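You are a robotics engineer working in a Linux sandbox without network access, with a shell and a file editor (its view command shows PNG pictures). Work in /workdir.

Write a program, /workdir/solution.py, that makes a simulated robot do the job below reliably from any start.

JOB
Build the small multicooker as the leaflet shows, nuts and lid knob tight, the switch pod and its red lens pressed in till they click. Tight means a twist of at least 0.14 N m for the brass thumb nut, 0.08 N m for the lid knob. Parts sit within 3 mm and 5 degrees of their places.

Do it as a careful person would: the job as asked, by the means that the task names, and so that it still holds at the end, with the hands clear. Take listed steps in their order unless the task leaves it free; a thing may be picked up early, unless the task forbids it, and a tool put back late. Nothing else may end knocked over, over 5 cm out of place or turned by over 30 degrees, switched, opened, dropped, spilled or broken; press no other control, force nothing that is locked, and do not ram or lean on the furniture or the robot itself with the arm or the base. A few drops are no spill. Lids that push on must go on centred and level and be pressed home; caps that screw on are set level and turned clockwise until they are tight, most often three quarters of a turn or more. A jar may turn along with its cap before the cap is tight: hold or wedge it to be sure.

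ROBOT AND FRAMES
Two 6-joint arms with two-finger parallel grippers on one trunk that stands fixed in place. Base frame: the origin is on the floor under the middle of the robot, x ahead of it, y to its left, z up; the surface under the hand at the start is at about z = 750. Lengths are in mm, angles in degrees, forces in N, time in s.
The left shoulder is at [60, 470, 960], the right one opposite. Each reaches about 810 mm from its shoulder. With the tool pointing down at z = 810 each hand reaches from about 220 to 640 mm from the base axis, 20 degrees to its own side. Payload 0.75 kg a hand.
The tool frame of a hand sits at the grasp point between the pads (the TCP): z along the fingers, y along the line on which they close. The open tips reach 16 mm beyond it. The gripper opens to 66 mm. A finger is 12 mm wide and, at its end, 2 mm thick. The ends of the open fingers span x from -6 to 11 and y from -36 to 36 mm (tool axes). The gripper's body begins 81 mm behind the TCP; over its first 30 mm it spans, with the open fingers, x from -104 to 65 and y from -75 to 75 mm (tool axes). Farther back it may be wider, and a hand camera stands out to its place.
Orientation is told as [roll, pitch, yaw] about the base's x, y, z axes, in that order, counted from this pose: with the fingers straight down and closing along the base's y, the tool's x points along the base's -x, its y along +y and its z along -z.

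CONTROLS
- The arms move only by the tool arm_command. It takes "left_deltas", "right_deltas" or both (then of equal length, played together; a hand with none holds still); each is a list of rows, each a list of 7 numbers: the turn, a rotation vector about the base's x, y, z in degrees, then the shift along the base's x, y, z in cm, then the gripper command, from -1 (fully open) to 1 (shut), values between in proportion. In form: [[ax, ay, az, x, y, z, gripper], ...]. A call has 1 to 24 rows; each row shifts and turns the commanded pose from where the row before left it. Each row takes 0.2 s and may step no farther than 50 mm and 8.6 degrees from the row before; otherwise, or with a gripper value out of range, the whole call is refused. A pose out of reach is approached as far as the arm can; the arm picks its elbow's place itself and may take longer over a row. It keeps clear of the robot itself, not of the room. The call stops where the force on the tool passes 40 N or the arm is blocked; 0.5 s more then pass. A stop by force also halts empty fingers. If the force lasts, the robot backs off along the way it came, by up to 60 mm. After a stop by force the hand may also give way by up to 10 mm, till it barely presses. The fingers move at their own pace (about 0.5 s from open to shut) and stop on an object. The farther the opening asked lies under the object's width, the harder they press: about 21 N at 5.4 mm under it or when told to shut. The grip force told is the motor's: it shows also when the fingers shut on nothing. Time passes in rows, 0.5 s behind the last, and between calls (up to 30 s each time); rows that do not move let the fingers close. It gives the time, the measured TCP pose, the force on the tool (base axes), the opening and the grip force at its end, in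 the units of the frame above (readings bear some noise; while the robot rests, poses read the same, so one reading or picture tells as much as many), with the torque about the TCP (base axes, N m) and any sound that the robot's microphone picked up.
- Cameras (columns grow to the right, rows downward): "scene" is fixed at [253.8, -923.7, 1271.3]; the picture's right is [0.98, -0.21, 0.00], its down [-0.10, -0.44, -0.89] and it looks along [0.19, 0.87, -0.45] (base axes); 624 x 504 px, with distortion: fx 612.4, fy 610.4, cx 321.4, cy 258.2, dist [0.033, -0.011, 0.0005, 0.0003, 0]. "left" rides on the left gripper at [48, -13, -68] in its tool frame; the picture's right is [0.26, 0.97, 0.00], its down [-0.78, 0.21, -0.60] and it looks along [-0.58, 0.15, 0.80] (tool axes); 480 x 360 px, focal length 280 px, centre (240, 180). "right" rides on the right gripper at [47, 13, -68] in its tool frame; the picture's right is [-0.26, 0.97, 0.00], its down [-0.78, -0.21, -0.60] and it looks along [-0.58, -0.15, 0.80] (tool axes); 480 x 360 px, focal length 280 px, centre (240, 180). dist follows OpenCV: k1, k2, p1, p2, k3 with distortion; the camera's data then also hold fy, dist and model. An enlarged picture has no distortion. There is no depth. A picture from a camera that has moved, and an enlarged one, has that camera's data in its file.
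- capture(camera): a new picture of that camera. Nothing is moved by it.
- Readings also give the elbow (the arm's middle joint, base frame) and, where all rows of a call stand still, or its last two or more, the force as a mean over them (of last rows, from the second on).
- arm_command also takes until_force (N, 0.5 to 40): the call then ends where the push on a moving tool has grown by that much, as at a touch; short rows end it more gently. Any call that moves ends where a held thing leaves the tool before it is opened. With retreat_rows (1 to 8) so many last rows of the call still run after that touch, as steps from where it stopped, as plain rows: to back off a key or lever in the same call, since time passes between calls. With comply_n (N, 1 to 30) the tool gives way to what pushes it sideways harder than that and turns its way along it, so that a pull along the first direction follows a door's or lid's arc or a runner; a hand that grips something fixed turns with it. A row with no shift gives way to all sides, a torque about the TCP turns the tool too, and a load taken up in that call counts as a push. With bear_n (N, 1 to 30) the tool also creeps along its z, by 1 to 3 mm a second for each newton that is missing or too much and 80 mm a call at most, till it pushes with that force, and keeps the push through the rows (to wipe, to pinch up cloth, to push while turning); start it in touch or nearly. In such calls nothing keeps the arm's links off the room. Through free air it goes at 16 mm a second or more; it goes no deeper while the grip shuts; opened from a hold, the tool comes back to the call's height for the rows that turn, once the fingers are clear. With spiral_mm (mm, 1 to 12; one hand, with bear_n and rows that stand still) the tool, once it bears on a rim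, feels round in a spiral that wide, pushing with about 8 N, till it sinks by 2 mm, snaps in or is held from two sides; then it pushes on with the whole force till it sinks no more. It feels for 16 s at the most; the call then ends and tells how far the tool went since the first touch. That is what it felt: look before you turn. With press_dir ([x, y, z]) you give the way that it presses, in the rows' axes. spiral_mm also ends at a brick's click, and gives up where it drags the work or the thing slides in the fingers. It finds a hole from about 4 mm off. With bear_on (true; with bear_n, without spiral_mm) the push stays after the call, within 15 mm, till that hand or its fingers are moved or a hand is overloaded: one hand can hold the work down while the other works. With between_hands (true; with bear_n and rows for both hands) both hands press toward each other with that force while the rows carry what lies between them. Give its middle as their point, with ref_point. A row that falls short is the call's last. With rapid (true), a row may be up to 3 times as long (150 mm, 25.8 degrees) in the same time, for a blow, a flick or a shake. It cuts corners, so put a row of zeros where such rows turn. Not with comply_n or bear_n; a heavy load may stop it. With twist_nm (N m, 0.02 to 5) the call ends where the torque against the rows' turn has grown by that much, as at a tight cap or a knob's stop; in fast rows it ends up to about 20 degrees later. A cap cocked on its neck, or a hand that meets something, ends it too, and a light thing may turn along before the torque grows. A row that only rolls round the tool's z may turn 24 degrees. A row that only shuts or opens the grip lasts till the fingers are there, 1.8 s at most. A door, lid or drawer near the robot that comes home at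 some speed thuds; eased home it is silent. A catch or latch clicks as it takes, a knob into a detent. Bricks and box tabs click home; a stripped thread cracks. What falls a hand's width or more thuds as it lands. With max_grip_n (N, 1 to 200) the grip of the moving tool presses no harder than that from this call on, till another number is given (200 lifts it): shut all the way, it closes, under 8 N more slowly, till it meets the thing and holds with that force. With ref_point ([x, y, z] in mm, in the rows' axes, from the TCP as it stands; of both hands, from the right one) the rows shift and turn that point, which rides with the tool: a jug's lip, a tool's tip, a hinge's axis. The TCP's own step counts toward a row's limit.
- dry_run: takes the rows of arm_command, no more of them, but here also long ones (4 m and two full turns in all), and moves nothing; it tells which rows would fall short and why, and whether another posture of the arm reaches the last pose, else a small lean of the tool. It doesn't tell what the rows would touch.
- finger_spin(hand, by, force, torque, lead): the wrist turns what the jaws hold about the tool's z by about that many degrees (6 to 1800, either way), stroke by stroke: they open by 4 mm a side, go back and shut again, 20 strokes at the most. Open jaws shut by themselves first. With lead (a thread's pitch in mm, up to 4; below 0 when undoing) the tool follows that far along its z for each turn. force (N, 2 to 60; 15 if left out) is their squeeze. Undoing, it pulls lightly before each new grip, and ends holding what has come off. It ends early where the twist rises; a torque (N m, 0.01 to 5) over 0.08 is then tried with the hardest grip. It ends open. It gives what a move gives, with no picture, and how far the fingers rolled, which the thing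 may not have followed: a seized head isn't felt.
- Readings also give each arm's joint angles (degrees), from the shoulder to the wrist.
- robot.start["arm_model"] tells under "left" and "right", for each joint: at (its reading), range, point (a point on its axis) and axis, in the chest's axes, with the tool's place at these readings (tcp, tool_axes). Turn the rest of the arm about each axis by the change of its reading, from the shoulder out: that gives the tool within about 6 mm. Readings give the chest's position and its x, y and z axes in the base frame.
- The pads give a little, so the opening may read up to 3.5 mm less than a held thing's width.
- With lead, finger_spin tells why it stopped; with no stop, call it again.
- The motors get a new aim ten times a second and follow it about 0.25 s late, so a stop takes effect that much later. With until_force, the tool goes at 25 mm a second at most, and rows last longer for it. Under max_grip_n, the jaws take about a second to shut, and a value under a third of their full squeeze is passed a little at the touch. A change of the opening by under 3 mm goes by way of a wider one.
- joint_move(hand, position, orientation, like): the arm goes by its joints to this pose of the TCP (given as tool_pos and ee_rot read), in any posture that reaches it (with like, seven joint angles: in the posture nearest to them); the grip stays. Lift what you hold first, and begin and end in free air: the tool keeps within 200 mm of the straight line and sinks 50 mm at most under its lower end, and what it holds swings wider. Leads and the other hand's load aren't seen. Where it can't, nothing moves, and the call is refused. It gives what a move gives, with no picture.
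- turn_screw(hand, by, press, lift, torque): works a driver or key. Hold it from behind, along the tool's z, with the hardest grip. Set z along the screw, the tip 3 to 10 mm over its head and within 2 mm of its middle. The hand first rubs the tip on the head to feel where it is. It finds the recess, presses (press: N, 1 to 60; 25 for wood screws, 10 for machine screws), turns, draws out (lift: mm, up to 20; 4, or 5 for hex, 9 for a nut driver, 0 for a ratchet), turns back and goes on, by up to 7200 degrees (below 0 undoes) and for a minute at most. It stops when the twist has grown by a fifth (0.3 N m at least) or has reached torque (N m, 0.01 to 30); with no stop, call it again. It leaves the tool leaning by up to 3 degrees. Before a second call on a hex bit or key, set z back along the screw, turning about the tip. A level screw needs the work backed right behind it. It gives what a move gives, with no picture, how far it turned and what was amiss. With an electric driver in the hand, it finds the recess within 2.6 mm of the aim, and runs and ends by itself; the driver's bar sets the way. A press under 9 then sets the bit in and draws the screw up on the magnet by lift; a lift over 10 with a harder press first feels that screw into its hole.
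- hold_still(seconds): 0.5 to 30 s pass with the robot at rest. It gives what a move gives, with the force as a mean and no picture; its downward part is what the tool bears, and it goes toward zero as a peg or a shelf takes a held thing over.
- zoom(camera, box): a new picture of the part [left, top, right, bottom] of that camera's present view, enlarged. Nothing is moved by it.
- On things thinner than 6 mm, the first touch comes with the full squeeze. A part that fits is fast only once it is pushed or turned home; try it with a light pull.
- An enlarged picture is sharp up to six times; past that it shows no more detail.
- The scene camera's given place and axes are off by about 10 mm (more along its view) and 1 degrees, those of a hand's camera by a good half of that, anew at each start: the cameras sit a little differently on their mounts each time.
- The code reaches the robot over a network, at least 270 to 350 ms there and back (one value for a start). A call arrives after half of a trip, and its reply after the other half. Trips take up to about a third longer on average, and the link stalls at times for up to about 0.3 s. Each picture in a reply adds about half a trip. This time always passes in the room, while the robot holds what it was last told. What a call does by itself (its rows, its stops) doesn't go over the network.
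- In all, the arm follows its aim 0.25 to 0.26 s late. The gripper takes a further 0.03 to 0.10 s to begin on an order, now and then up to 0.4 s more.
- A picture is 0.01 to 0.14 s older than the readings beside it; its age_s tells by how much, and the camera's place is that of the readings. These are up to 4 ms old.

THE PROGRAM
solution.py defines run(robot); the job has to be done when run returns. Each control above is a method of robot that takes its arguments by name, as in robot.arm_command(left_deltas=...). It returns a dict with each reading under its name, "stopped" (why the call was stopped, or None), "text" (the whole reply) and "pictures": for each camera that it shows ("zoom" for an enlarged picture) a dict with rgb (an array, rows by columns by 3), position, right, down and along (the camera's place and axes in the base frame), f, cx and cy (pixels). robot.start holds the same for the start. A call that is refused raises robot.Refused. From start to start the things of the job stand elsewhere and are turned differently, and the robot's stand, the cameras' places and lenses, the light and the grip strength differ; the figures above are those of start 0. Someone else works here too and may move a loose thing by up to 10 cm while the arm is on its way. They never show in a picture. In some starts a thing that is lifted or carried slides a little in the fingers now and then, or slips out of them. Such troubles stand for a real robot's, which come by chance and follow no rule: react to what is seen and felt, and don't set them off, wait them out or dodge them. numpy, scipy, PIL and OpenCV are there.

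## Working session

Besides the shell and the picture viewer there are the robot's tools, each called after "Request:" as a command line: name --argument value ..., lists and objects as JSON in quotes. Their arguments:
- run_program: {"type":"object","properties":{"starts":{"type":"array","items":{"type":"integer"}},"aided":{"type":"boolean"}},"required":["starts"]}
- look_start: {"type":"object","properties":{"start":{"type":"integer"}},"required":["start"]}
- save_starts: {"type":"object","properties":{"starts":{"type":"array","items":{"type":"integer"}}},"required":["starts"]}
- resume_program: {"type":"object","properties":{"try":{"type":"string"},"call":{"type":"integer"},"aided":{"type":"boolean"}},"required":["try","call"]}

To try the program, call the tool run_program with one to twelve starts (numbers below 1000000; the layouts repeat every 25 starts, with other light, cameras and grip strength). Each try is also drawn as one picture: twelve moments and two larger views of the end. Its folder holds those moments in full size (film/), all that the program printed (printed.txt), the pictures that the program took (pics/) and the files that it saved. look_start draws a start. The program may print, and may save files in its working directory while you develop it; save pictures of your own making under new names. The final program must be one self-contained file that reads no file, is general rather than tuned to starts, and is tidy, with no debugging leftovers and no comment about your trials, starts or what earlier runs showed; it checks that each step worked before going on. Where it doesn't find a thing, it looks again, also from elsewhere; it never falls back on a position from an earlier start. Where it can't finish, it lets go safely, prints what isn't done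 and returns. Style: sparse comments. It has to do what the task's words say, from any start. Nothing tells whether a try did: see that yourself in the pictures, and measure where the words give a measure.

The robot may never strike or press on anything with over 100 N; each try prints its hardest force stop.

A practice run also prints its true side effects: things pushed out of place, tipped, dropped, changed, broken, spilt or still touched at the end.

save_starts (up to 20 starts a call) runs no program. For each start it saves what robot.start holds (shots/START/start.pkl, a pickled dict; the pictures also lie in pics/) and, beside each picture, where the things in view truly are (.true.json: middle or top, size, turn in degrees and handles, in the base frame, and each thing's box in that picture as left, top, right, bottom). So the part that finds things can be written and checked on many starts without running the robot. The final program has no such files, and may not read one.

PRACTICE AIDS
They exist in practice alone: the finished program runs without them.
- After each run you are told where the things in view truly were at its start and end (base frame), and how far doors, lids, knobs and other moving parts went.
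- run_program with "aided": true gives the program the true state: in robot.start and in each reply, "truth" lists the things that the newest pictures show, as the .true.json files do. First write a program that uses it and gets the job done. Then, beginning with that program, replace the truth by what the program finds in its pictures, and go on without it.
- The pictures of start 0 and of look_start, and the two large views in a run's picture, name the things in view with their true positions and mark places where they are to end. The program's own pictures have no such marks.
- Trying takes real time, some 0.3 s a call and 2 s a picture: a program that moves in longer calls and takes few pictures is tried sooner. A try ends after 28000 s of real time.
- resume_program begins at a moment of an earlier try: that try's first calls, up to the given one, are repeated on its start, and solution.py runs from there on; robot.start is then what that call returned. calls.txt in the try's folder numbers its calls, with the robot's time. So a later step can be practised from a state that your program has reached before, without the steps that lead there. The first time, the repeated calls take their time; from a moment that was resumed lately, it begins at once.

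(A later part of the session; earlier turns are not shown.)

```bash
cd /workdir; cat src/j_job.py
```

```text
# ---------------------------------------------------------------- the job

class Thread:
    """The twist that a screwed part needs, its turns, the finger tips' height over its seat and how far they press down."""

    def __init__(self, twist, turns, tips, press):
        self.twist, self.turns, self.tips, self.press = twist, turns, tips, press


class Step:
    """A part, the part that takes it and its seat there.

    `entry` is the height over the seat at which it goes in, `free` that at which it is let go.
    A `loose` part has so much play that it has to be centred by sight; a `blind` one hides its seat.
    The `dodges` are the offsets from the seat that are tried one after the other.
    """

    def __init__(self, name, parent, seat, entry, free=0.0, thread=None, loose=False, blind=False, dodges=(np.eye(4),) * 4):
        self.name, self.parent, self.seat, self.entry = name, parent, pose(seat), entry
        self.free, self.thread, self.loose, self.blind, self.dodges = free, thread, loose, blind, dodges


STEPS = [Step("spring", "base", (0, 0, 20.0), 5),
         *[Step("spacer", "base", (*post, 20.0), 27) for post in POSTS],
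         Step("plate", "base", (0, 0, 34.0), 13),
         *[Step("nut", "base", (*post, 39.0), 8, 6.3, Thread(0.14, 6.3, 11.5, 0)) for post in POSTS],
         Step("thermostat", "plate", (0, 0, -10.1), 12, 9),
         Step("shell", "base", (0, 0, 20.0), 7, dodges=pose((0, 0, 0), rot(2, [0, 3, -3, 6, -6]))),
         Step("pod", "base", (-108, 0, 12.0), 9.5, 4),
         Step("lens", "pod", (0, 0, 40.0), 6, 5),
         Step("pot", "shell", (0, 0, 28.1), 60, loose=True),
         Step("lid", "pot", (0, 0, 69.3), 7, loose=True, blind=True),
         Step("knob", "lid", (0, 0, 33.1), 7.9, 2.0, Thread(0.08, 2.4, 15.0, 8), loose=True),
         Step("cup", "shell", (0, 101.8, 32.0), 14),
         Step("holder", "shell", (0, -101.85, 32.0), 14),
         Step("paddle", "holder", (0, 0, 3.3), 42.7, dodges=pose(np.outer([0, 3.5, -3.5, 0], EY)))]


def step_of(name):
    return next(step for step in STEPS if step.name == name)


def seat_in_base(name):
    return np.eye(4) if name == "base" else seat_in_base(step_of(name).parent) @ step_of(name).seat


@functools.lru_cache(4)
def union(parts):
    """The shape made of these shapes at their offsets."""
    return Shape(*[piece.moved(np.array(offset)) for shape, offset in parts for piece in shape.pieces])


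class Screwing:
    """A part that has been set on its thread: the hand that turns it, that hand's first pose and the degrees left."""

    def __init__(self, step, hand):
        self.step, self.hand, self.thing, self.tool = step, hand, hand.held, hand.tool
        self.left, self.caught = 360.0 * step.thread.turns, False


class Job(Worker):
    """Builds the cooker."""

    def __init__(self, robot):
        super().__init__(robot)
        self.site, self.kept, self.fixed, self.done = None, [], [], 0
        self.screwing, self.adrift, self.trusted = None, False, False

    @property
    def base(self):
        return self.world.all("base")[0]

    def seat(self, step):
        return self.world.all(step.parent)[0].T @ step.seat

    def cooker(self, loose=False):
        """The shape of what is built, the loose parts only if asked for."""
        parts = [t for t in self.world.things if t is self.base or (t.built and (loose or not t.loose))]
        return union(tuple((t.shape, tuple(np.round(apply(inv(self.base.T), t.T[:3, 3]), 2))) for t in parts))

    # ---- getting over setbacks

    def insist(self, action, *arguments):
        """Does something, and tries again after a setback."""
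        patience = 14
        while True:
            self.attempt = None
            try:
                return action(*arguments)
            except Exception as setback:
                print("Setback: %s" % setback)
                patience -= getattr(setback, "weight", 1)
                if patience <= 0:
                    raise
                if self.attempt:
                    self.world.shunned.append(self.attempt)
                self.regain()

    def regain(self):
        """Takes the hands back from what they were at, and notes what they have lost."""
        for hand in self.hands:
            where = apply(hand.tool, TIP)
            if self.screwing and hand is self.screwing.hand:
                hand.held = None
            elif hand.held and not hand.gripping:
                hand.held.lose(where)
                hand.held = None
            if hand.held is None and hand.width == 0:
                self.rig.set_fingers(hand, hand.opening + SPARE, slack=True)
            if self.world and self.world.room(arm_balls(hand, hand.tool, carried_balls(hand)), [hand.held], 20.0).min() < 15:
                self.rig.line(hand, shifted(hand.tool, 25 * EZ) if hand.held else hover(hand.tool), 8.0, touching=True)

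    def doubt(self, point):
        """Counts the small parts that lie about the point as lost, so that they are looked at anew."""
        for thing in self.world.things:
            free = not thing.built and thing.T is not None and all(hand.held is not thing for hand in self.hands)
            if free and thing.shape.radius < 45 and norm(thing.middle - point) < 80:
                thing.lose(thing.middle)

    def find_again(self):
        """Looks for the cooker if it seems to have moved, and for the parts that are lost."""
        world, base, things = self.world, self.base, self.world.things
        if self.adrift:
            whole = Thing(Kind("cooker", self.cooker(True), 1, []))
            world.things, world.obstacles[1:] = [t for t in things if not t.built] + [whole], [(whole.shape, base.T)]
            try:
                self.find([whole], [], base.T[:3, 3])
            finally:
                world.things, world.obstacles[1:] = things, []
            self.shift_cooker(gap(base.T, whole.T), base.T[:3, 3])
            self.adrift, self.trusted, base.built = False, True, self.done > 0
        for thing in things:
            if thing.T is None:
                self.find([thing], [], thing.last)

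    # ---- fetching

    def planner(self, thing):
        return Planner(self.world, self.hands, thing, self.kept, self.fixed)

    def fetch(self, thing, aside=False, step=None):
        """Takes the part in the grip that gets it to the step's seat; with `aside`, only sets it down out of the way."""
        step = step or step_of(thing.kind.name)
        for _ in range(16):
            planner = self.planner(thing)
            seat = self.site @ seat_in_base(step.name) if aside else self.seat(step)
            move = planner.plan(shifted(seat, step.free * EZ), step.entry - step.free + 12, step.thread is not None, aside)
            if not self.clear(*planner.blockers(move), thing) and (planner.holder or self.pick(thing, move)):
                self.attempt = move.hand, move.goal @ move.grip.T
                if move.final:
                    return move
                if self.lay(thing, move) and aside:
                    return None
        raise Setback("the %s does not get nearer to its place" % thing.kind.name)

    def clear(self, things, outlines, waiting):
        """Sets the smallest of these things down outside the outlines, or else notes it as fixed; tells whether there was any."""
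        kept, fixed = self.kept, self.fixed
        for thing in sorted(things, key=lambda t: t.shape.radius)[:1]:
            self.kept, self.fixed = kept + outlines, fixed + [waiting]
            try:
                self.fetch(thing, True)
            except Impasse:
                fixed = fixed + [thing]
            finally:
                self.kept, self.fixed = kept, fixed
        return bool(things)

    def make_way(self):
        """Sets aside those parts that the finished cooker would shut in."""
        world, base = self.world, self.base
        whole = union(tuple((KINDS[name].shape, tuple(seat_in_base(name)[:3, 3])) for name in ("shell", "pod", "lid", "knob", "cup", "holder")))
        for thing in [t for t in world.things if not t.built and t.kind.name != "shell"]:
            now = self.planner(thing).first[0].min()
            world.obstacles.append((whole, base.T))
            later = self.planner(thing).first[0].min()
            world.obstacles.pop()
            if later > now + (25 if thing.shape.radius > 45 else 8):
                self.clear([thing], [], base)

    def place_base(self):
        """Slides the base to where one arm can work all round it."""
        world, base, crowd = self.world, self.base, None
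        for _ in range(20):
            if crowd is None or any(t in self.fixed for t in crowd):
                self.site = choose_site(world, self.hands, self.fixed)
                self.kept = [apply(self.site, np.r_[ring_points(125, 0, 24), BASE.points[::20]])]
            if norm(gap(base.T, self.site)) < 8:
                base.T = upright(base.T, MAT_Z)
                self.site, base.built = base.T, True
                return
            way = np.vstack([apply(T, BASE.points[::20]) for T in (base.T, self.site)])
            crowd = [t for t in world.things if t.kind.name not in ("base", "paddle") and in_the_way(t, base.T, self.site[None])[0]]
            if not self.clear(crowd, [way], base):
                self.slide(base, way)
        raise Setback("the base does not get to its place")

    def slide(self, base, way):
        planner, whole = self.planner(base), gap(base.T, self.site)
        costs = np.array([planner.options(nudged(base.T, whole * share))[0][0] for share in np.linspace(0, 1, 7)])
        costs = costs[0] + np.maximum.accumulate(costs)[2:] + np.linspace(16, 0, 5)[:, None, None]
        demand(costs.min() < np.inf, "no hand can slide the base")
        k, h, g = np.unravel_index(costs.argmin(), costs.shape)
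        hand = self.hands[h]
        moves = [Move(hand, planner.grips[g], nudged(base.T, whole * share / 6), True) for share in range(1, k + 3)]
        things, outlines = (sum(lists, []) for lists in zip(*map(planner.blockers, moves)))
        if not self.clear(things, outlines + [way], base) and self.pick(base, moves[-1]):
            try:
                self.line(hand, moves[-1].goal @ inv(hand.hold), 10.0, touching=True)
            finally:
                self.release(hand)
                base.T = upright(base.T, MAT_Z)
            self.confirm(base, hand)

    # ---- fitting

    def shows(self, fit):
        """Whether enough of the cooker is in sight to go by the fit; if it is, the cooker has to be there."""
        self.adrift = fit.length > 250 and fit.share < 0.28 and not self.trusted
        demand(not self.adrift, "the cooker is not where it was")
        return fit.length > 250 and fit.share > 0.28

    def find_cooker(self, views, others):
        """Measures the base with what is firm on it as a whole."""
        T = self.base.T
        others = [(shape, U) for shape, U in others if not any(t.built and not t.loose and t.T is U for t in self.world.things)]
        cooker = self.cooker()
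        stayed = snap(cooker, views, T, spread_of([0.2, 0.2, 0.4], [1, 1, 0.6]), others, 1.6)
        moved = hunt(cooker, views, T, spread_of([0.2, 0.2, 1.6], [4, 4, 0.6]), others, 8.0)
        turned = snap(cooker, views, spun(cooker, views, moved.T), spread_of([0.2, 0.2, 1.5], [1.5, 1.5, 0.6]), others, 1.6)
        fit = max([stayed] + [f for f in (moved, turned) if outdoes(f, stayed)], key=lambda f: f.share)
        if self.shows(fit):
            self.shift_cooker(gap(T, fit.T), T[:3, 3])

    def find_parent(self, step, views, others):
        """Measures the part that has the step's seat, and lets what is built follow it; returns the seat's pose."""
        parent = self.world.all(step.parent)[0]
        others = [(shape, T) for shape, T in others if shape is not parent.shape]
        play = 2.0 if parent.loose else 1.0
        spread = about(spread_of([0.25, 0.25, 0.5], [play, play, 0.5]), parent.T, self.seat(step)[:3, 3])
        fit = (hunt if parent.loose else snap)(parent.shape, views, parent.T, spread, others, 2 * play)
        if fit.length < 150 or fit.share < 0.3 or step.blind:
            return self.seat(step)
        self.shift_cooker(gap(parent.T, fit.T), parent.T[:3, 3], parent.loose)
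        return fit.T @ step.seat

    def shift_cooker(self, change, pivot, only_loose=False):
        for thing in self.world.things:
            if thing.built and (thing.loose or not only_loose):
                thing.T = nudged(thing.T, change * [0, 0, 1, 1, 1, 0], pivot)

    def line_up(self, step, hand, dodge):
        """Brings the held part just over its seat, looking at both; returns the pose that it is to get, offset by `dodge`."""
        thing, radius, planned = hand.held, hand.held.shape.radius + 10, hand.hold
        for look in range(4):
            views = [self.look(hand)] if look == 0 or radius > 50 else []
            if radius <= 50:
                views.append(self.look_closely(hand, apply(hand.tool @ hand.hold, thing.kind.middle) - 5 * EZ, radius))
            self.size_up(hand, views[-1:], self.world.solids([thing]))
            demand(not has_slid(hand.hold, planned), "the %s has slid in the fingers" % step.name)
            T = hand.tool @ hand.hold
            if look == 0:
                self.find_cooker(views, self.world.solids([thing]) + [(thing.shape, T)])
            seat = thing.kind.matched(self.find_parent(step, views, self.world.solids([thing]) + [(thing.shape, T)]), T)
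            if step.thread:
                seat = pose(seat[:3, 3], turn_to(hand.tool[:3, 2], -EZ) @ T[:3, :3])
            seat = seat @ dodge
            over = shifted(seat, (step.entry + 4) * EZ)
            if look and norm(gap(T, over) * [1, 1, 1, 1, 1, 0.5]) < 1.2 + 0.5 * look:
                break
            self.line(hand, over @ inv(hand.hold), 6.0, point=over[:3, 3])
        return seat

    def lower(self, hand, seat, height, step=2.5):
        """Presses the held part toward this height over the seat; returns the height that it gets to."""
        goal = shifted(seat, height * EZ)
        self.line(hand, goal @ inv(hand.hold), step, point=goal[:3, 3], touching=True)
        return (hand.tool @ hand.hold)[2, 3] - seat[2, 3]

    def wiggle(self, hand, seat, level, radius):
        """Circles about the seat with the held part pressed toward this level."""
        sway = 0 if hand.held.kind.round else np.degrees(0.7 * radius / hand.held.shape.radius)
        Ts = [nudged(seat, np.r_[0, 0, sway * np.sin(2.5 * a), radius * np.cos(a), radius * np.sin(a), level])
              for a in np.linspace(0, 2.4 * np.pi, 13)]
        stopped = self.rig.follow({hand: hand.readings_for(np.array(Ts) @ inv(hand.hold))}, rest=0, touching=True)
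        demand(not stopped, stopped)

    def gauge(self, step, hand):
        """Where the held part is seen to be, counted from its seat."""
        thing, T, seat = hand.held, self.base.T, self.seat(step)[:3, 3]
        views = [self.look(hand)]
        views.append(self.look_closely(hand, apply(hand.tool @ hand.hold, thing.kind.middle) - 5 * EZ, thing.shape.radius + 14))
        held = self.size_up(hand, views[1:], self.world.solids([thing])).T
        fit = snap(self.cooker(), views, T, about(spread_of([0.3, 0.3, 0.5], [1, 1, 1.5]), T, seat), [(thing.shape, held)], 2.5)
        return held[:3, 3] - (apply(fit.T @ inv(T), seat) if fit.share > 0.28 else seat)

    def sink(self, step, hand, seat, radius):
        """Lowers the held part to where it is to be let go, circling if it sticks; tells whether it got there."""
        for height in [*np.arange(step.entry - 4.5, step.free - 0.5, -15), step.free - 2]:
            limit = max(height + 3.3, step.entry - 10)
            reached = self.lower(hand, seat, height, 2.5 if height > step.entry - 15 else 5.0)
            if reached > min(limit, height + 8) and not self.rig.snapped:
                self.wiggle(hand, seat, max(height, reached - 3.5), radius)
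                reached = self.lower(hand, seat, height)
            if reached > min(limit, height + 8) and not self.rig.snapped:
                return reached < limit
        return True

    def ease_in(self, step, hand, seat):
        """As `sink`, but by sight and with no push to the side, which would break the pod out of its catch."""
        for height in (step.free - 2, step.free - 4.5):
            self.lower(hand, seat, height)
            off = self.gauge(step, hand)
            if self.rig.snapped or off[2] < step.entry - 1:
                return True
            if norm(off[:2]) > 1.3:
                break
        return False

    def insert(self, step, hand):
        """Lowers the held part onto its seat."""
        thing = hand.held
        for radius, dodge in zip((1.8, 2.6, 1.8, 3.2, 2.6), step.dodges):
            seat, self.rig.snapped = self.line_up(step, hand, dodge), False
            entered = self.ease_in(step, hand, seat) if step.name == "lens" else self.sink(step, hand, seat, radius)
            upside_down = False
            if entered and step.name == "nut":
                self.lower(hand, seat, -3)
                upside_down = self.gauge(step, hand)[2] < step.free / 3
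            if (entered and not upside_down) or (step.blind and radius > 3):
                thing.clicked = self.rig.snapped
                return
            self.line(hand, shifted(seat, (step.entry + 8) * EZ) @ inv(hand.hold), 5.0)
            if upside_down:
                hand.hold = hand.taken = hand.hold @ thing.kind.over
                raise Setback("the nut is upside down")
        raise Setback("the %s does not go in" % step.name)

    def latch(self, new=None):
        """Presses home what has popped out of its catch again, and the new part."""
        rig = self.rig
        things = [t for name in ("pod", "lens") for t in self.world.all(name) if t.built or t is new]
        for _ in range(3):
            for thing in things:
                if not thing.clicked:
                    thing.clicked = self.press(thing)
                    demand(thing.clicked, "the %s does not click" % thing.kind.name)
                elif rig.pops and self.press(thing):
                    rig.pops -= 1
        if rig.pops:
            print("The pod or its lens may not be fast.")
        rig.pops = 0

    # ---- screwing

    def roll_range(self, hand, tool):
        """The angles between which the wrist is free to roll with the tool at this pose."""
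        angles, spin = np.arange(-160, 161, 10.0), hand.chain.side * hand.readings_for(tool)[5]
        balls = arm_balls(hand, tool @ pose(R=rot(2, angles - spin)), BODY_BALLS)[:, :len(BODY_BALLS)]
        barred = angles[self.world.room(balls).min(1) < 3]
        return barred[barred < spin].max(initial=-170) + 10, barred[barred > spin].min(initial=170) - 10

    def regrip(self, work, spin, offset):
        """Lets go of the part on its thread, rolls to `spin` and grips it anew.

        The part comes to lie `offset` from the wrist's axis, toward the middle of the pads.
        """
        step, hand, thing = work.step, work.hand, work.thing
        self.rig.set_fingers(hand, hand.grip.opening, slack=True)
        hand.held = None
        self.rig.roll(hand, spin, 23)
        seat = self.seat(step)
        T = thing.T = shifted(seat, step.free * max(work.left, 0) / (360 * step.thread.turns) * EZ)
        views = [self.look_closely(hand, thing.middle, thing.shape.radius + 11)]
        fit = snap(thing.shape, views, T, about(spread_of(0.5, [2.5, 2.5, 1.0]), T, T[:3, 3]), (), 4.0)
        if fit.share > 0.35:
            self.shift_cooker(gap(T, fit.T) * [0, 0, 0, 1, 1, 0], T[:3, 3], step.loose)
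            thing.T = pose(np.r_[fit.T[:2, 3], T[2, 3]])
            work.caught |= work.left < 360 * (step.thread.turns - 1.2)
        elif not work.caught:
            self.screwing = None
            raise Setback("the %s does not show on its thread" % step.name)
        R = turn_to(hand.tool[:3, 2], -EZ) @ hand.tool[:3, :3]
        aim = np.r_[thing.T[:2, 3], seat[2, 3] + step.thread.tips] - R @ [offset, 0, TIP[2]]
        if step.loose:
            aim += np.clip(self.off_axis(thing) + R @ [offset, 0, 0], -1.5, 1.5)
        self.settle(hand, pose(aim, R), 6.0, 1.2)
        self.rig.set_fingers(hand, 0, slack=True)
        demand(hand.gripping, "the fingers missed the %s" % step.name)
        hand.held, hand.hold = thing, inv(hand.tool) @ thing.T
        if step.thread.press:
            self.line(hand, shifted(hand.tool, -step.thread.press * EZ), 4.0, touching=True)

    def screw(self, work):
        """Turns the part down stroke by stroke till the twist rises, then tightens it."""
        hand, thread, rig = work.hand, work.step.thread, self.rig
        (low, high), idle, firm = self.roll_range(hand, work.tool), [0.05], 0
        if hand.held is None:
            self.travel(hand, shifted(work.tool, 30 * EZ))
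            self.find_cooker([self.look(hand)], self.world.solids())
            self.regrip(work, low, 1.5)
        while True:
            before = hand.spin
            stopped = rig.roll(hand, high, 23 if work.left - (high - before) > 250 else 12, twist_nm=0.04)
            work.left -= hand.spin - before
            idle += [] if stopped else [hand.twist]
            for _ in range(4 if stopped or work.left < -400 else 0):
                self.regrip(work, min(hand.spin, high - 36), TIP[0])
                twists = []
                while len(twists) < 6 and max(twists, default=0) < 1.5 * thread.twist:
                    rig.roll(hand, hand.spin + 6, 2)
                    twists.append(hand.twist - np.median(idle))
                firm += max(twists) > 1.1 * thread.twist
                if firm > 1:
                    return
                if max(twists) < 0.6 * thread.twist:
                    break
            if work.left < -1300:
                print("The %s may not be tight." % work.step.name)
                return
            self.regrip(work, low, 1.5)

    # ---- the whole

    def off_axis(self, thing):
        """The shift that brings the part onto the cooker's axis."""
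        return (self.world.all("shell")[0].T - thing.T)[:3, 3] * [1, 1, 0]

    def inspect(self, step, thing, hand):
        """Tells whether the part lies on its seat, with a look from elsewhere in case of doubt."""
        shape, views, sights = thing.shape, [], []
        for look in range(2):
            if look or shape.radius > 60 or step.loose:
                hand, _ = self.look_at(thing.middle, 130 + shape.radius, sights)
            sights.append(unit(thing.middle - hand.camera[:3, 3]))
            views.append(self.look(hand))
            if shape.radius < 50:
                views.append(self.look_closely(hand, thing.middle, shape.radius + 14))
            self.find_cooker(views, self.world.solids())
            self.find_parent(step, views, self.world.solids())
            seat, others = thing.kind.matched(self.seat(step), thing.T), self.world.solids([thing])
            play = 2.5 if step.loose else 1.0
            seated = hunt(shape, views, seat, spread_of([0.2, 0.2, 1], [play, play, 0.6]), others, 2.4 * play)
            Ts = [shifted(seated.T, EZ * height) for height in np.arange(0, min(step.entry, 30) + 3, 4.0)]
            fit = max((snap(shape, views, T, about(spread_of(2, [play, play, 2.5]), T, apply(T, thing.kind.middle)), others, 2.0)
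                       for T in Ts), key=lambda f: f.share)
            off, thing.T = gap(seated.T, fit.T), fit.T
            lifted = off[5] + np.radians(norm(off[:2])) * norm(thing.kind.hull[:, :2]).max()
            if seated.share > 0.35 and (lifted < 3.5 or seated.share > fit.share - 0.03) and norm(gap(seat, seated.T)[3:]) < 2.6 * play:
                thing.T = pose(np.r_[seated.T[:2, 3], seat[2, 3]], self.seat(step)[:3, :3])
                return True
        return False

    def centre(self, step, thing):
        """Brings a loose part onto the cooker's axis: the fingers close about that place, but short of a grip."""
        for _ in range(5):
            off = self.off_axis(thing)
            if norm(off) < (1.1 if step.thread else 1.6):
                return
            planner = Planner(self.world, self.hands, thing, self.kept, self.world.things)
            hand, grip = planner.cheapest(*(a[0] for a in planner.options(shifted(thing.T, off), push=unit(off))))
            goal = shifted(thing.T, off) @ grip.T
            self.travel(hand, hover(goal), min(grip.opening + 2 * norm(off), FULL_OPEN))
            self.look(hand)
            self.settle(hand, hover(goal, 0.3), 20.0, 2.5)
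            self.settle(hand, goal, 8.0, 0.6)
            for width in (grip.width + 1.5, grip.opening):
                self.rig.set_fingers(hand, width)
            self.back_off(hand)
            self.inspect(step, thing, hand)

    def mount(self, step):
        """Fetches a part for the step and sets it on its seat; returns the part and the hand that still holds it."""
        loose = [thing for thing in self.world.all(step.name) if not thing.built]
        held = [hand.held for hand in self.hands if hand.held in loose]
        thing = (held or sorted(loose, key=lambda t: norm(t.middle - self.seat(step)[:3, 3])))[0]
        try:
            move = self.fetch(thing, step=step)
        except Impasse:
            self.doubt(thing.middle)
            raise
        self.travel(move.hand, shifted(move.goal, (step.entry - step.free + 12) * EZ) @ inv(move.hand.hold))
        self.insert(step, move.hand)
        return thing, move.hand

    def build(self, step):
        self.find_again()
        for hand in self.hands:
            if hand.held and not (self.base.built and hand.held.kind.name == step.name):
                self.fetch(hand.held, True)
        if not self.base.built:
            self.place_base()
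        self.fixed = []
        if step.name == "shell" and not any(hand.held for hand in self.hands):
            self.make_way()
        thing, hand = (self.screwing.thing, self.screwing.hand) if self.screwing else self.mount(step)
        if step.thread:
            self.screwing = self.screwing or Screwing(step, hand)
            self.screw(self.screwing)
        self.release(hand)
        self.latch(thing)
        if not self.inspect(step, thing, hand):
            if step.blind:
                pot = self.world.all("pot")[0]
                pot.T = pose(np.r_[thing.T[:2, 3] + 2.5 * unit(thing.T[:2, 2]), pot.T[2, 3]])
            demand(thing.clicked or (step.thread and self.screwing.left < 500), "the %s is not on its seat" % step.name)
            thing.T = self.seat(step)
        thing.built, thing.loose = True, step.loose
        self.screwing, self.trusted = None, False

    def work(self):
        if self.world is None:
            self.insist(self.survey)
        for step in STEPS[self.done:]:
            self.insist(self.build, step)
            self.done, self.world.shunned = self.done + 1, []
            if step.loose:
                self.insist(self.centre, step, self.world.all(step.name)[0])

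    def withdraw(self):
        """Sets down what is still held, and parks both hands."""
        for hand in self.hands:
            if hand.held:
                self.fetch(hand.held, True)
        for hand in self.hands if self.world else ():
            self.travel(hand, parking(hand))

    def let_go(self):
        """Lowers what is still held till it touches, and lets go of it there."""
        for hand in self.hands:
            if hand.held:
                fall = apply(hand.tool @ hand.hold, hand.held.kind.hull)[:, 2].min() - TABLE_Z
                self.rig.line(hand, shifted(hand.tool, -fall * EZ), 5.0, touching=True, until_force=10)
                self.rig.set_fingers(hand, hand.grip.opening, slack=True)
                self.rig.line(hand, hover(hand.tool), 10.0)


def run(robot):
    job = Job(robot)
    try:
        job.work()
        print("The multicooker is built.")
    except Exception as setback:
        print("Not done: %s (%s)" % (", ".join(step.name for step in STEPS[job.done:]), setback))
        job.regain()
    try:
        job.insist(job.withdraw)
    except Exception as setback:
        print("The hands are not parked (%s)" % setback)
        job.let_go()
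```

```bash
cd /workdir; cat src/e_rig.py src/h_plan.py
```

```text
# ---------------------------------------------------------------- the arms

PLAY = np.array([0.26, 0.73, 0.48, 0.12, 0.1, 0.33])
SAG = np.array([0, 0.17, 0.115, 0, 0, 0])
NOISE = np.array([0.12, 0.2, 0.3, 0.35, 0.5, 0.4])
FULL_OPEN = 66.0
# Balls on the tool that the robot keeps out of the corner (x, z) of its own stand.
GUARD = np.array([(x, side * y, z, radius) for side in (1, -1) for x, y, z, radius in (
    (3, 35, 4, 22), (0, 38, -46, 40), (0, 56, -88, 34), (51, 13, -79, 23), (-98, 11, -111, 26))], float)
STAND_CORNER = np.array([173.0, 833.0])


class Hand:
    """One arm. Poses given to it and told by it are true ones, not readings.

    `aim` is where the joints would come to rest but for their friction, which acts like play.
    """

    def __init__(self, rig, name):
        self.rig, self.name = rig, name
        self.chain = rig.cal.chains[name]
        self.read(rig.robot.start)
        self.aim, self.lessons, self.learnt = self.q, 0, np.zeros(6)
        self.drift = np.eye(4)
        self.width = FULL_OPEN
        self.held = self.hold = self.taken = self.grip = None

    def read(self, reply):
        roll, pitch, yaw = reply[self.name + "_ee_rot"]
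        told = pose(reply[self.name + "_tool_pos"], rot(2, yaw) @ rot(1, pitch) @ rot(0, roll) @ rot(1, 180))
        angles = np.delete(reply[self.name + "_joint angles"], 2)
        T, trust = self.chain.forward(angles), np.array([1, 1, 1, 0.1, 0.1, 0.1])
        J = self.chain.jacobian(angles, T[:3, 3])[0]
        self.q = angles + np.linalg.solve(J.T * trust @ J + np.eye(6), J.T * trust @ gap(T, told))
        self.opening = reply[self.name + "_opening"]
        self.squeeze = reply[self.name + "_grasp_force"]
        self.spin, self.twist = self.chain.side * self.q[5], -T[:3, 2] @ reply[self.name + "_wrist_torque"]

    def tool_at(self, q):
        return self.drift @ self.chain.forward(q + self.rig.cal.joint_errors(self.name, q.reshape(-1, 6)[-1]))

    @property
    def tool(self):
        return self.tool_at(self.q)

    @property
    def camera(self):
        return self.tool @ self.rig.cal.mount(self.name)

    @property
    def gripping(self):
        return self.opening > max(self.grip.width - 6, 0.4 * self.grip.width)

    def readings_for(self, T):
        """The joint readings at which the tool truly has the poses T."""
        q = self.chain.inverse(inv(self.drift) @ T)
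        return q - self.rig.cal.joint_errors(self.name, q.reshape(-1, 6)[-1])

    def clears_stand(self, q):
        balls = apply(self.chain.forward(q), GUARD[:, :3])
        return np.all(norm(np.maximum(balls[..., ::2] - STAND_CORNER, 0)) > GUARD[:, 3], -1)

    def allows(self, q, T):
        """Whether the arm can take the readings q, which are those of the poses T."""
        within = np.array(np.all((q > JOINT_LOW + 0.5) & (q < JOINT_HIGH - 0.5), -1))
        near = within & np.all(T[..., ::2, 3] < STAND_CORNER + 150, -1)
        within[near] = self.clears_stand(q[near])
        return within

    def reaches(self, T):
        return self.allows(self.readings_for(T), T)

    def track(self, goal, start=None, step=45.0, straight=False):
        """Joint readings, one for each row, from `start` to the true pose `goal`."""
        q0 = self.q if start is None else start
        share = np.linspace(0, 1, 25)[:, None]
        if straight:
            origin = self.tool_at(q0)
            whole = gap(origin, goal) * share
            turns = Rotation.from_rotvec(whole[:, :3], degrees=True).as_matrix()
            way = self.readings_for(pose(origin[:3, 3] + whole[:, 3:], turns @ origin[:3, :3]))
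            way += (1 - share) * (q0 - way[0])
        else:
            way = q0 + share * (self.readings_for(goal) - q0)
        poses = self.chain.forward(way)
        turns = Rotation.from_matrix(poses[1:, :3, :3] @ np.swapaxes(poses[:-1, :3, :3], 1, 2)).magnitude()
        cost = np.maximum(norm(np.diff(poses[:, :3, 3], axis=0)) / step, np.degrees(turns) / min(7.2, 1 + step / 3))
        cost = np.r_[0, np.cumsum(cost + 1e-6)]
        marks = np.linspace(0, cost[-1], int(np.ceil(cost[-1])) + 1)[1:]
        return np.stack([np.interp(marks, cost, way[:, j]) for j in range(6)], -1)

    def steadied(self, way, point):
        """The way with those of the big joints at rest that would hardly turn; the others keep `point` on course."""
        still = np.r_[np.abs(way - self.q).max(0)[:3] < [0.13, 0.2, 0.12], [False] * 3]
        J = self.chain.jacobian(way[-1], point)[0] * np.array([0.8, 0.8, 0.8, 1, 1, 0.6])[:, None]
        skipped = (way - self.q) * still
        return way - skipped + skipped @ (np.linalg.pinv(J * ~still) @ J).T

    def command(self, aim):
        return self.chain.forward(aim - SAG * self.chain.jacobian(aim, EZ)[1])

    def rows_for(self, way):
        """Rows that lead the joints along `way`, each joint's play being taken up as it turns."""
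        aim, at, rows = self.aim, self.q, []
        last = self.command(aim)
        for q in way:
            moved = np.abs(q - at) > 0.03
            aim, at = np.where(moved, q + PLAY * np.sign(q - at), aim), np.where(moved, q, at)
            step = gap(last, self.command(aim))
            parts = int(max(norm(step[:3]) / 8.5, norm(step[3:]) / 49.5)) + 1
            rows += [self.row(step / parts)] * parts
            last = nudged(last, step)
        return rows, aim, at

    def row(self, step=np.zeros(6)):
        return [float(v) for v in (*step[:3], *step[3:] / 10, 1 - 2 * self.width / FULL_OPEN)]


class Rig:
    """The robot: moves the hands and takes pictures."""

    def __init__(self, robot):
        self.robot = robot
        model = robot.start["arm_model"]
        chest = np.round(robot.start["chest position"])
        self.cal = Calibration({name: Chain(side, chest + model[name]["point"][1])
                                for name, side in (("left", -1), ("right", 1))})
        self.hands = [Hand(self, name) for name in ("left", "right")]
        self.snapped, self.pops = False, 0

    def take(self, reply):
        self.snapped |= "snap" in str(reply.get("heard"))
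        self.pops += "pop" in str(reply.get("heard"))
        for hand in self.hands:
            if hand.name + "_tool_pos" in reply:
                hand.read(reply)
        return reply

    def send(self, rows, **options):
        """Plays the rows of each hand; returns why that was cut short, or None."""
        count = max(len(r) for r in rows.values())
        rows = {hand: r + [hand.row()] * (count - len(r)) for hand, r in rows.items()}
        for first in range(0, count, 24):
            reply = self.take(self.robot.arm_command(**{hand.name + "_deltas": r[first:first + 24] for hand, r in rows.items()},
                                                     **options))
            short = np.array(re.findall(r"short by ([\d.]+) mm and ([\d.]+) deg", reply["text"]), float).reshape(-1, 2)
            if reply["stopped"] or np.any(short > [4, 2]):
                for hand in rows:
                    hand.aim, hand.lessons = hand.q, 0
                return reply["stopped"] or "a pose is out of reach"
        return None

    def follow(self, ways, rest=1, touching=False, **options):
        """Leads each hand along its joint readings; unless it may be touching something, learns from where it ends."""
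        plans = {hand: hand.rows_for(way) for hand, way in ways.items()}
        stopped = self.send({hand: plan[0] + [hand.row()] * rest for hand, plan in plans.items()}, **options)
        for hand, (_, aim, at) in plans.items():
            if not stopped:
                hand.lessons += not touching
                gain, miss = max(0.25, 1 / (hand.lessons + 0.3)), np.clip(hand.q - at, -1.5, 1.5)
                lesson = gain * miss + 0.8 * (1 - gain) * (miss - np.clip(miss, -NOISE, NOISE))
                lesson *= (np.abs(aim - hand.aim) > 0.01) * (not touching)
                hand.aim, hand.learnt = aim + lesson, hand.learnt + lesson
        return stopped

    def line(self, hand, goal, step=12.0, point=None, **options):
        way = hand.track(goal, step=step, straight=True)
        return self.follow({hand: hand.steadied(way, apply(goal, 12 * EZ) if point is None else point)}, **options)

    def roll(self, hand, to, pace, **options):
        """Turns the last joint alone, clockwise toward greater angles."""
        by = to - hand.chain.side * hand.aim[5]
        count = int(abs(by) / pace) + 1
        stopped = self.send({hand: [hand.row(np.r_[hand.command(hand.aim)[:3, 2] * by / count, 0, 0, 0])] * count}, **options)
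        if not stopped:
            hand.aim = np.r_[(hand.aim if hand.held else hand.q)[:5], hand.chain.side * to]
        return stopped

    def bear_down(self, hand, by):
        """Aims the tool `by` mm lower with the shoulder alone; the other joints' friction keeps it from pushing sideways."""
        lift = max(hand.aim[1], hand.q[1] + PLAY[1]) + np.degrees(by / norm((hand.tool[:3, 3] - hand.chain.shoulder)[:2]))
        last, hand.aim = hand.command(hand.aim), np.r_[hand.aim[0], lift, hand.aim[2:]]
        return self.send({hand: [hand.row(gap(last, hand.command(hand.aim))), hand.row()]})

    def set_fingers(self, hand, width, slack=False):
        """Sets the opening; with `slack`, first takes all strain out of the arm."""
        rows = []
        if slack:
            rows, hand.aim = [hand.row(gap(hand.command(hand.aim), hand.command(hand.q)))], hand.q
        hand.width = float(np.clip(width, 0, FULL_OPEN))
        self.send({hand: rows + [hand.row()]})
        if hand.opening < hand.width - 3 or (hand.opening > hand.width + 3 and hand.squeeze < 10):
            self.send({hand: [hand.row()] * 3})

    def shoot(self, hand, box=None):
        if box is None:
            return self.take(self.robot.capture(camera=hand.name))["pictures"][hand.name]
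        return self.take(self.robot.zoom(camera=hand.name, box=[float(v) for v in box]))["pictures"]["zoom"]

    def locate(self, hand, picture, learn=True):
        """Corrects the hand's pose by the grid in the picture; tells whether that could be done."""
        camera = self.cal.locate(hand.name, hand.q, picture, learn)
        if camera is not None:
            hand.drift = camera @ inv(self.cal.camera(hand.name, hand.q)[0])
        return camera is not None


# ---------------------------------------------------------------- planning

class Setback(Exception):
    """Something did not work out, and may be tried again."""
    weight = 1


class Impasse(Setback):
    """There is no way to do something as things stand."""


class Missing(Setback):
    """A whole search has been in vain."""
    weight = 4


def hover(T, share=1.0):
    """Where the tool waits before it goes to the pose T."""
    return shifted(T, share * (15 * EZ - 45 * T[..., :3, 2]))


def arm_balls(hand, T, balls):
    """The balls that ride on the tool at the poses T, and those of the forearm."""
    elbow, wrist = (p[..., None, :] for p in hand.chain.links(hand.readings_for(T))[3:5])
    forearm = wrist + np.linspace(0.15, 1, 6)[:, None] * (elbow - wrist)
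    centres = np.concatenate([apply(T, balls[..., :3]), forearm], -2)
    radii = np.concatenate([balls[..., 3:], np.full(balls.shape[:-2] + (6, 1), 38.0)], -2)
    return np.concatenate([centres, np.broadcast_to(radii, centres.shape[:-1] + (1,))], -1)


def carried_balls(hand):
    balls = hand_balls(hand.opening if hand.held else hand.width)
    if hand.held is None:
        return balls
    load = hand.held.kind.balls
    return np.r_[balls, np.c_[apply(hand.hold, load[:, :3]), load[:, 3]]]


def strain(hand, T):
    """How awkward the tool poses T are for the arm: infinite where it cannot take them."""
    q = hand.readings_for(T)
    beyond = np.maximum(np.maximum([-120, -80, 50, 0, 30, -90] - q, q - [120, 58, 150, 0, 110, 90]), 0)
    cost = np.sum((beyond / [30, 6, 16, 60, 12, 35]) ** 2, -1) + (np.maximum(39 - q[..., 2], 0) / 4) ** 2
    return np.where(hand.allows(q, T), cost, np.inf)


def blindness(hand, points):
    """What it costs that these points in the tool's frame lie beyond the picture's top, or on the side that the camera sees badly."""
    _, down, ahead = apply(inv(MOUNTS[hand.name]), points).T
    return (np.maximum(-down / ahead - 0.43, 0) / 0.14) ** 2 + 2 * (points[:, 1] * hand.chain.side > 50)


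def misgivings(world, hand, T):
    """What it costs that the tool poses T are like those with which the hand has failed."""
    cost = 0.0
    for failed in (U for h, U in world.shunned if h is hand):
        apart, turned = norm(T[..., :3, 3] - failed[:3, 3]), 3 - np.einsum("...ij,ij", T[..., :3, :3], failed[:3, :3])
        cost += 4 * np.exp(-(apart / 25) ** 2 - turned / 0.06) + 1.5 * np.exp(-(apart / 60) ** 2)
    return cost


def climb(hand, T, height):
    """Two poses over T: straight up while the elbow stays bent, then at the height and drawn in as far as need be."""
    rise, inward = max(height - T[2, 3], 0), unit((hand.chain.shoulder - T[:3, 3]) * [1, 1, 0])
    bent = np.clip(hand.readings_for(T)[2] - 12, 18, 30)
    ups = shifted(T, np.linspace(rise, 0, 30)[:, None] * EZ)
    ins = shifted(ups[0], np.arange(0, 300, 5.0)[:, None] * inward)
    return [Ts[np.argmax(hand.readings_for(Ts)[:, 2] > bent)] for Ts in (ups, ins)]


def route(world, hand, goal, step):
    """Joint readings that lead up, across and down to the goal, no higher than need be."""
    balls = carried_balls(hand)

    def through(q, poses, pace, straight):
        way = [q]
        for k, T in enumerate(poses):
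            if norm(gap(hand.tool_at(way[-1]), T)) > 2 or k == len(poses) - 1:
                leg = np.clip(hand.track(T, way[-1], pace, straight or k != len(poses) // 2), JOINT_LOW, JOINT_HIGH)
                way += [*leg, leg[-1]]
        return np.array(way)

    best = -np.inf, None
    for height in np.arange(min(hand.tool[2, 3], goal[2, 3]), 1150, 20.0):
        poses = climb(hand, hand.tool, height) + climb(hand, goal, height)[::-1]
        top, bent = hand.track(poses[0], straight=True)[-1], min(26, hand.readings_for(np.array(poses))[:, 2].min() - 1.5)
        for straight in (True, False)[hand.held is None:]:
            way = through(top, poses[1:], 15.0, straight)
            if np.abs(np.diff(way, axis=0)).max() < 20 and way[:, 2].min() > bent and hand.clears_stand(way).all():
                least = world.room(arm_balls(hand, hand.tool_at(way), balls), [hand.held], 15.0).min()
                best = max(best, (least, poses, straight), key=lambda found: found[0])
        if best[0] > 12:
            break
    if best[0] < 2:
        raise Setback("there is no free way for the %s arm" % hand.name)
    way = through(hand.q, best[1], step, best[2])
    return np.r_[way[1:], hand.track(goal, way[-1], min(step, 30.0), True)]


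def vantage(world, hands, point, distance, avoid=()):
    """The hand and the tool pose for a look at the point, along another line than those in `avoid`."""
    R = tool_axes(np.arange(0, 360, 20.0)[:, None], np.arange(-36, 37, 9.0)).reshape(-1, 3, 3)
    options = []
    for hand, far in itertools.product(hands, (1, 1.25, 1.6)):
        mount = hand.rig.cal.mount(hand.name)
        sight = R @ mount[:3, :3] @ unit(np.array([0, -0.15, 1]))
        T = pose(point - far * distance * sight - R @ mount[:3, 3], R)
        cost = strain(hand, T) + misgivings(world, hand, T) + ((np.degrees(np.arccos(-sight[:, 2])) - 18) / 14) ** 2 + 8 * (far - 1)
        cost += norm(hand.readings_for(T) - hand.q) / 150 + sum(4 * np.exp((sight @ line - 1) * 12) for line in avoid)
        options += [(cost[k], hand, T[k], sight[k]) for k in np.nonzero(cost < np.inf)[0]]
    for _, hand, T, sight in sorted(options, key=lambda o: o[0]):
        if world.room(arm_balls(hand, T, np.r_[hand_balls(FULL_OPEN), FINGER_BALLS]), within=25.0).min() > 20:
            return hand, T, sight
    raise Setback("a place cannot be looked at")


class Move:
    """One way to carry a part: the hand, its grip (a pose in the part's frame) and the pose that the part gets."""

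    def __init__(self, hand, grip, goal, final):
        self.hand, self.grip, self.goal, self.final = hand, grip, goal, final


def lies_under(thing, points, margin):
    """Whether the thing is in the way of what has these points, as that comes down from above."""
    own, sides = apply(thing.T, thing.shape.points), ConvexHull(points[:, :2]).equations
    return np.any((own[:, 2] > points[:, 2].min() - 1) & ((own[:, :2] @ sides[:, :2].T + sides[:, 2]).max(1) < margin))


class Planner:
    """Finds how to get a part to a pose, setting it down on the way where the grip or the hand has to change.

    Other loose parts, unless they count as `fixed`, may be set aside first at a price.
    """
    DETOUR = 6.0

    def __init__(self, world, hands, thing, kept, fixed, grips=None):
        self.world, self.hands, self.thing, self.kind, self.kept = world, hands, thing, thing.kind, kept
        self.holder = next((hand for hand in hands if hand.held is thing), None)
        self.grips = (grips or thing.kind.grips) + ([Grip(inv(self.holder.hold), self.holder.grip.width)] if self.holder else [])
        self.poses = np.array([grip.T for grip in self.grips])
        self.balls = np.array([hand_balls(grip.opening) for grip in self.grips])
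        self.movable = [t for t in world.things if t.T is not None and t is not thing
                        and not (self.holder or t.built or t in fixed or t.kind.name == "base")]
        self.prices = np.array([np.inf] + [8 + t.shape.radius / 4 + 10 * (t.kind.name == "paddle") for t in self.movable])

    def crowding(self, hand, T, balls):
        """What it costs that the fixed things, and each movable one, are near as the hand goes to the poses T."""
        found = np.zeros((len(T), len(self.prices)))
        found[~hand.reaches(hover(T)), 0] = np.inf
        for poses in (T, hover(T, 0.25), hover(T, 0.6), hover(T), shifted(T, 25 * EZ)):
            for live in np.array_split(np.nonzero(found[:, 0] < np.inf)[0], len(T) // 200 + 1):
                if len(live):
                    arm = arm_balls(hand, poses[live], balls[live])
                    room = np.array([self.world.room(arm, self.movable + [self.thing], 4.5)]
                                    + [room_from(t.shape, t.T, arm, 4.5) for t in self.movable])
                    bare = room + np.minimum(arm[..., 3] / 4, 5)
                    cost = np.where(bare > -1, ((4.5 - room) / 2) ** 2 + 50 * (bare < 1), np.inf)
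                    found[live] = np.maximum(found[live], cost.max(2).T)
        return found

    def options(self, T, shifts=np.zeros((1, 3)), checked=True, lift=0.0, push=None, drop=0.0):
        """For the part at T moved by each shift: the cost of each hand and grip, and the look-alike turn to go with it.

        With `lift`, the part has to be fitted there from that far above; with `push`, the fingers are to close that way.
        """
        tools = shifted(T, drop * EZ) @ self.kind.alike[:, None] @ self.poses
        lowest = (np.einsum("sgk,gnk->sgn", tools[..., 2, :3], self.balls[..., :3]) - self.balls[..., 3]).min(2) + tools[..., 2, 3]
        ground = TABLE_Z if checked else apply(T, self.kind.hull)[:, 2].min()
        turn, index = np.nonzero((lowest > ground + 0.7) & (tools[..., 2, 2] < 0.05) & (np.abs(tools[..., 2, 1]) < 0.55))
        tools = tools[turn, index]
        own = np.array([grip.cost for grip in self.grips])[index] + ((180 - tilt_of(tools)) / (15 if lift else 28)) ** 2 + 25 * tools[:, 2, 1] ** 2
        if push is not None:
            own += 100 * (1 - np.abs(tools[:, :3, 1] @ push)) + 4 * ((tools[:, :3, 3] - T[:3, 3]) @ push > 30)
        cost = np.full((len(shifts), len(self.hands), len(self.kind.alike), len(self.grips)), np.inf, np.float32)
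        for h, hand in enumerate(self.hands if len(tools) else ()):
            poses = shifted(tools, shifts[:, None])
            found = own + strain(hand, poses) + misgivings(self.world, hand, poses)
            if lift:
                found += 2 * strain(hand, shifted(tools, lift * EZ)) + blindness(hand, inv(self.poses)[index, :3, 3])
            elif checked:
                found += strain(hand, shifted(tools, (32 if self.kind.name == "paddle" else 15) * EZ)) / 2
            live = np.nonzero(found[0] < np.inf)[0]
            if checked and len(live):
                found[0, live] += np.minimum(self.crowding(hand, tools[live], self.balls[index[live]]), self.prices).sum(1)
            cost[:, h, turn, index] = found
        return cost.min(2), cost.argmin(2)

    def first(self):
        """The options for taking the part from where it is."""
        if self.holder is None:
            return [a[0] for a in self.options(self.thing.T)]
        cost = np.full((len(self.hands), len(self.grips)), np.inf)
        cost[self.hands.index(self.holder), -1] = 0
        return cost, np.zeros(cost.shape, int)

    def cheapest(self, cost, turn):
        """The hand and the grip of the cheapest of these options."""
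        if cost.min() == np.inf:
            raise Impasse("no hand can get at the %s" % self.kind.name)
        h, g = np.unravel_index(cost.argmin(), cost.shape)
        return self.hands[h], Grip(self.kind.alike[turn[h, g]] @ self.poses[g], self.grips[g].width)

    def blockers(self, move):
        """The things that have to be set aside for the move, and the outlines of the room that it needs."""
        tools, balls = np.array([self.thing.T, move.goal]) @ move.grip.T, hand_balls(move.grip.opening)
        near = (self.crowding(move.hand, tools, np.array([balls] * 2)) > self.prices)[:, 1:].any(0)
        part = apply(move.goal, self.kind.hull)
        outlines = [np.vstack([centres + (balls[:, 3:] + 5) * out for out in ring_points(1, 0, 8)]) for centres in apply(tools, balls[:, :3])]
        return [t for t, blocks in zip(self.movable, near) if blocks or lies_under(t, part, 5)], outlines + [part]

    def stopovers(self, T, shifts=np.zeros((1, 3)), checked=True):
        """The options for setting the part down at T moved by each shift, and the costs of taking it up again."""
        down, turn = self.options(T, shifts, checked, drop=self.kind.drop)
        return down, turn, self.options(T, shifts, checked)[0] if self.kind.drop else down

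    def stages(self, rests):
        """Free places on the table: the part's poses there, their costs, and the options at each."""
        world, kind, found = self.world, self.kind, []
        small = [t for t in self.movable if t.shape.radius < 45 < kind.shape.radius]
        space, cleared = (world.open_space([self.thing] + gone, self.kept) for gone in ([], small))
        spots = world.spots(10.0).reshape(-1, 3)
        spots = spots[np.min([norm((spots - hand.chain.shoulder)[:, :2]) for hand in self.hands], 0) < 680]
        square = (spots[:, :2] // 60) @ [1, 100]
        for rest, yaw in ((rest, yaw) for rest in rests for yaw in kind.headings(rest, 30)):
            T = shifted(world.laid(kind, rot(2, yaw) @ rest, world.origin), -world.origin)
            outline = apply(T, kind.hull) * [1, 1, 0]
            outline = outline[cv2.convexHull(np.float32(outline[:, :2]), returnPoints=False)[:, 0]]
            outline = np.vstack([outline[::len(outline) // 24 + 1] * k for k in np.linspace(0, 1, int(kind.shape.radius / 18) + 2)])
            free = space(spots[:, None] + outline).min(1)
            level = np.where(world.inset(spots) > 0, world.inset(spots[:, None] + 0.8 * outline).min(1),
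                             -world.inset(spots[:, None] + outline).max(1)) > 8
            price = (np.maximum(45 - free, 0) / 20) ** 2 + 20 * (free < 12) + 0.5 * (spots[:, 2] < MAT_Z)
            price[~level | (cleared(spots[:, None] + outline).min(1) < 12)] = np.inf
            order = np.argsort(price)[:np.sum(price < np.inf)]
            chosen = order[np.unique(square[order], return_index=True)[1]]
            if len(chosen):
                options = self.stopovers(shifted(T, spots[chosen[0]]), spots[chosen] - spots[chosen[0]], False)
                found += zip(shifted(T, spots[chosen]), price[chosen], *options)
        return found

    def plan(self, goal, lift, screwed=False, aside=False):
        """The first move toward the goal; with `aside`, one that ends on the table."""
        last, last_turn = (a[0] for a in self.options(goal, checked=not aside, lift=lift))
        if screwed:
            last[:, 1:] = np.inf
            elbows = np.array([hand.readings_for(goal @ self.poses[0])[2] for hand in self.hands])
            last[:, 0] += (np.maximum(62 - elbows, 0) / 6) ** 2
        first, first_turn = self.first

        def move(h, g, T, turn, final):
            before = self.kind.alike[first_turn[h, g]]
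            grip = Grip(before @ self.poses[g], self.grips[g].width)
            return Move(self.hands[h], grip, T @ self.kind.alike[turn[h, g]] @ inv(before), final)

        direct = first + last + (np.inf if aside else 0)
        least, best = direct.min(), move(*np.unravel_index(direct.argmin(), direct.shape), goal, last_turn, True)
        bound = self.DETOUR + first.min() + last.min() + 2
        standing = [] if self.kind.name == "paddle" else self.kind.rests[:1]
        lying, upended = ([R for R in self.kind.rests if abs(R[2, 2] - z) < 0.1] for z in (0, -1))
        stages = []
        for rests, limit in ((standing, bound), (lying, bound + 20), (upended, 1e6)):
            if least > limit and rests:
                stages += self.stages(rests)
                found = self.detour(stages, first, last, least)
                if found:
                    least, best = found[0], move(*found[1:], False)
        if least == np.inf:
            raise Impasse("no hand can take the %s to its place" % self.kind.name)
        return best

    def detour(self, stages, first, last, limit):
        """The cheapest way over the stages, if under the limit: its cost, then hand, grip, pose and turns of its first move."""
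        if not stages:
            return None
        poses, price, down, turn, up = (np.array(column) for column in zip(*stages))
        checked = np.zeros(len(poses), bool)
        for _ in range(120):
            ahead, chain = last, []
            for _ in range(3):
                onward = (up + ahead).reshape(len(up), -1)
                landing = down + (onward.min(1) + price + self.DETOUR)[:, None, None]
                chain.append((landing.argmin(0), landing.min(0) < last, onward.argmin(1)))
                ahead = np.minimum(last, landing.min(0))
            total = first + landing.min(0)
            if not total.min() < limit:
                return None
            h, g = held = np.unravel_index(total.argmin(), total.shape)
            used = []
            for stage, staged, onward in chain[::-1]:
                if used and not staged[held]:
                    break
                used.append(stage[held])
                held = np.unravel_index(onward[used[-1]], total.shape)
            if checked[used].all():
                return total.min(), h, g, shifted(poses[used[0]], self.kind.drop * EZ), turn[used[0]]
            for k in set(used) - set(np.nonzero(checked)[0]):
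                down[k], turn[k], up[k] = (a[0] for a in self.stopovers(poses[k]))
                checked[k] = True
                price += ~checked * np.maximum(1 - norm(poses[:, :3, 3] - poses[k, :3, 3]) / 150, 0)
        return None


def swept_gap(points, start, sites):
    """How far each point stays from the base as it slides from the pose `start` to each of the sites."""
    gaps = []
    for centre, radius in (([0, 0, 0], 87), ([-108, 0, 0], 38)):
        a, run = apply(start, centre)[:2], (apply(sites, [centre])[:, :, :2] - apply(start, centre)[:2])
        share = np.clip(np.sum((points[:, :2] - a) * run, -1) / (np.sum(run * run, -1) + 1e-9), 0, 1)
        gaps.append(norm(points[:, :2] - a - share[..., None] * run) - radius)
    return np.minimum(*gaps)


def in_the_way(thing, start, sites):
    """For each site, whether the thing would hinder the base on its way there."""
    points = apply(thing.T, thing.kind.hull[::len(thing.kind.hull) // 40 + 1])
    return (norm(sites[:, :3, 3] - start[:3, 3]) > 5) & (swept_gap(points, start, sites).min(1) < 8)


def choose_site(world, hands, fixed):
    """A pose for the base in which one arm reaches the posts and the lid's knob with its tool upright."""
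    start = world.all("base")[0].T
    steps = np.array(list(itertools.product(range(-90, 61, 10), range(-345, 346, 15), range(-24, 25, 12))), float)
    sites = pose(start[:3, 3] + steps * [1, 1, 0], rot(2, steps[:, 2]) @ start[:3, :3])
    tools = pose(apply(sites, [(*post, 66) for post in POSTS] + [(0, 0, 180)]), tool_axes(0))
    elbows = [hand.readings_for(tools)[..., 2].min(1) for hand in hands]
    cost = np.min([np.where(e > 34, (np.maximum(60 - e, 0) / 9) ** 2, np.inf) for e in elbows], 0)
    cost += norm(steps[:, :2]) / 100 + (steps[:, 2] / 24) ** 2 + 2 * steps.any(1)
    cost[(world.inset(sites[:, :3, 3]) < 95) | (world.inset(apply(sites, [(-108, 0, 0)])[:, 0]) < 5)] = np.inf
    sites, cost = sites[cost < np.inf], cost[cost < np.inf]
    fixtures = FIXTURES.points[::20] + world.origin
    cost[swept_gap(fixtures, start, sites).min(1) < 8] += 100
    for thing in world.things:
        name, apart = thing.kind.name, norm((sites[:, :3, 3] - thing.middle)[:, :2])
        if name == "paddle":
            cost += (np.maximum(200 - apart, 0) / 25) ** 2
        elif name != "base":
            shut_in = (apart < 100 + 0.8 * thing.shape.radius) & (name not in ("spring", "spacer", "plate", "nut", "thermostat"))
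            blocks = in_the_way(thing, start, sites)
            cost += (blocks | shut_in) * (1.5 + (thing.shape.radius / 35) ** 2 + 10 * (name == "shell")) + 100 * blocks * (thing in fixed)
    return sites[cost.argmin()]
```

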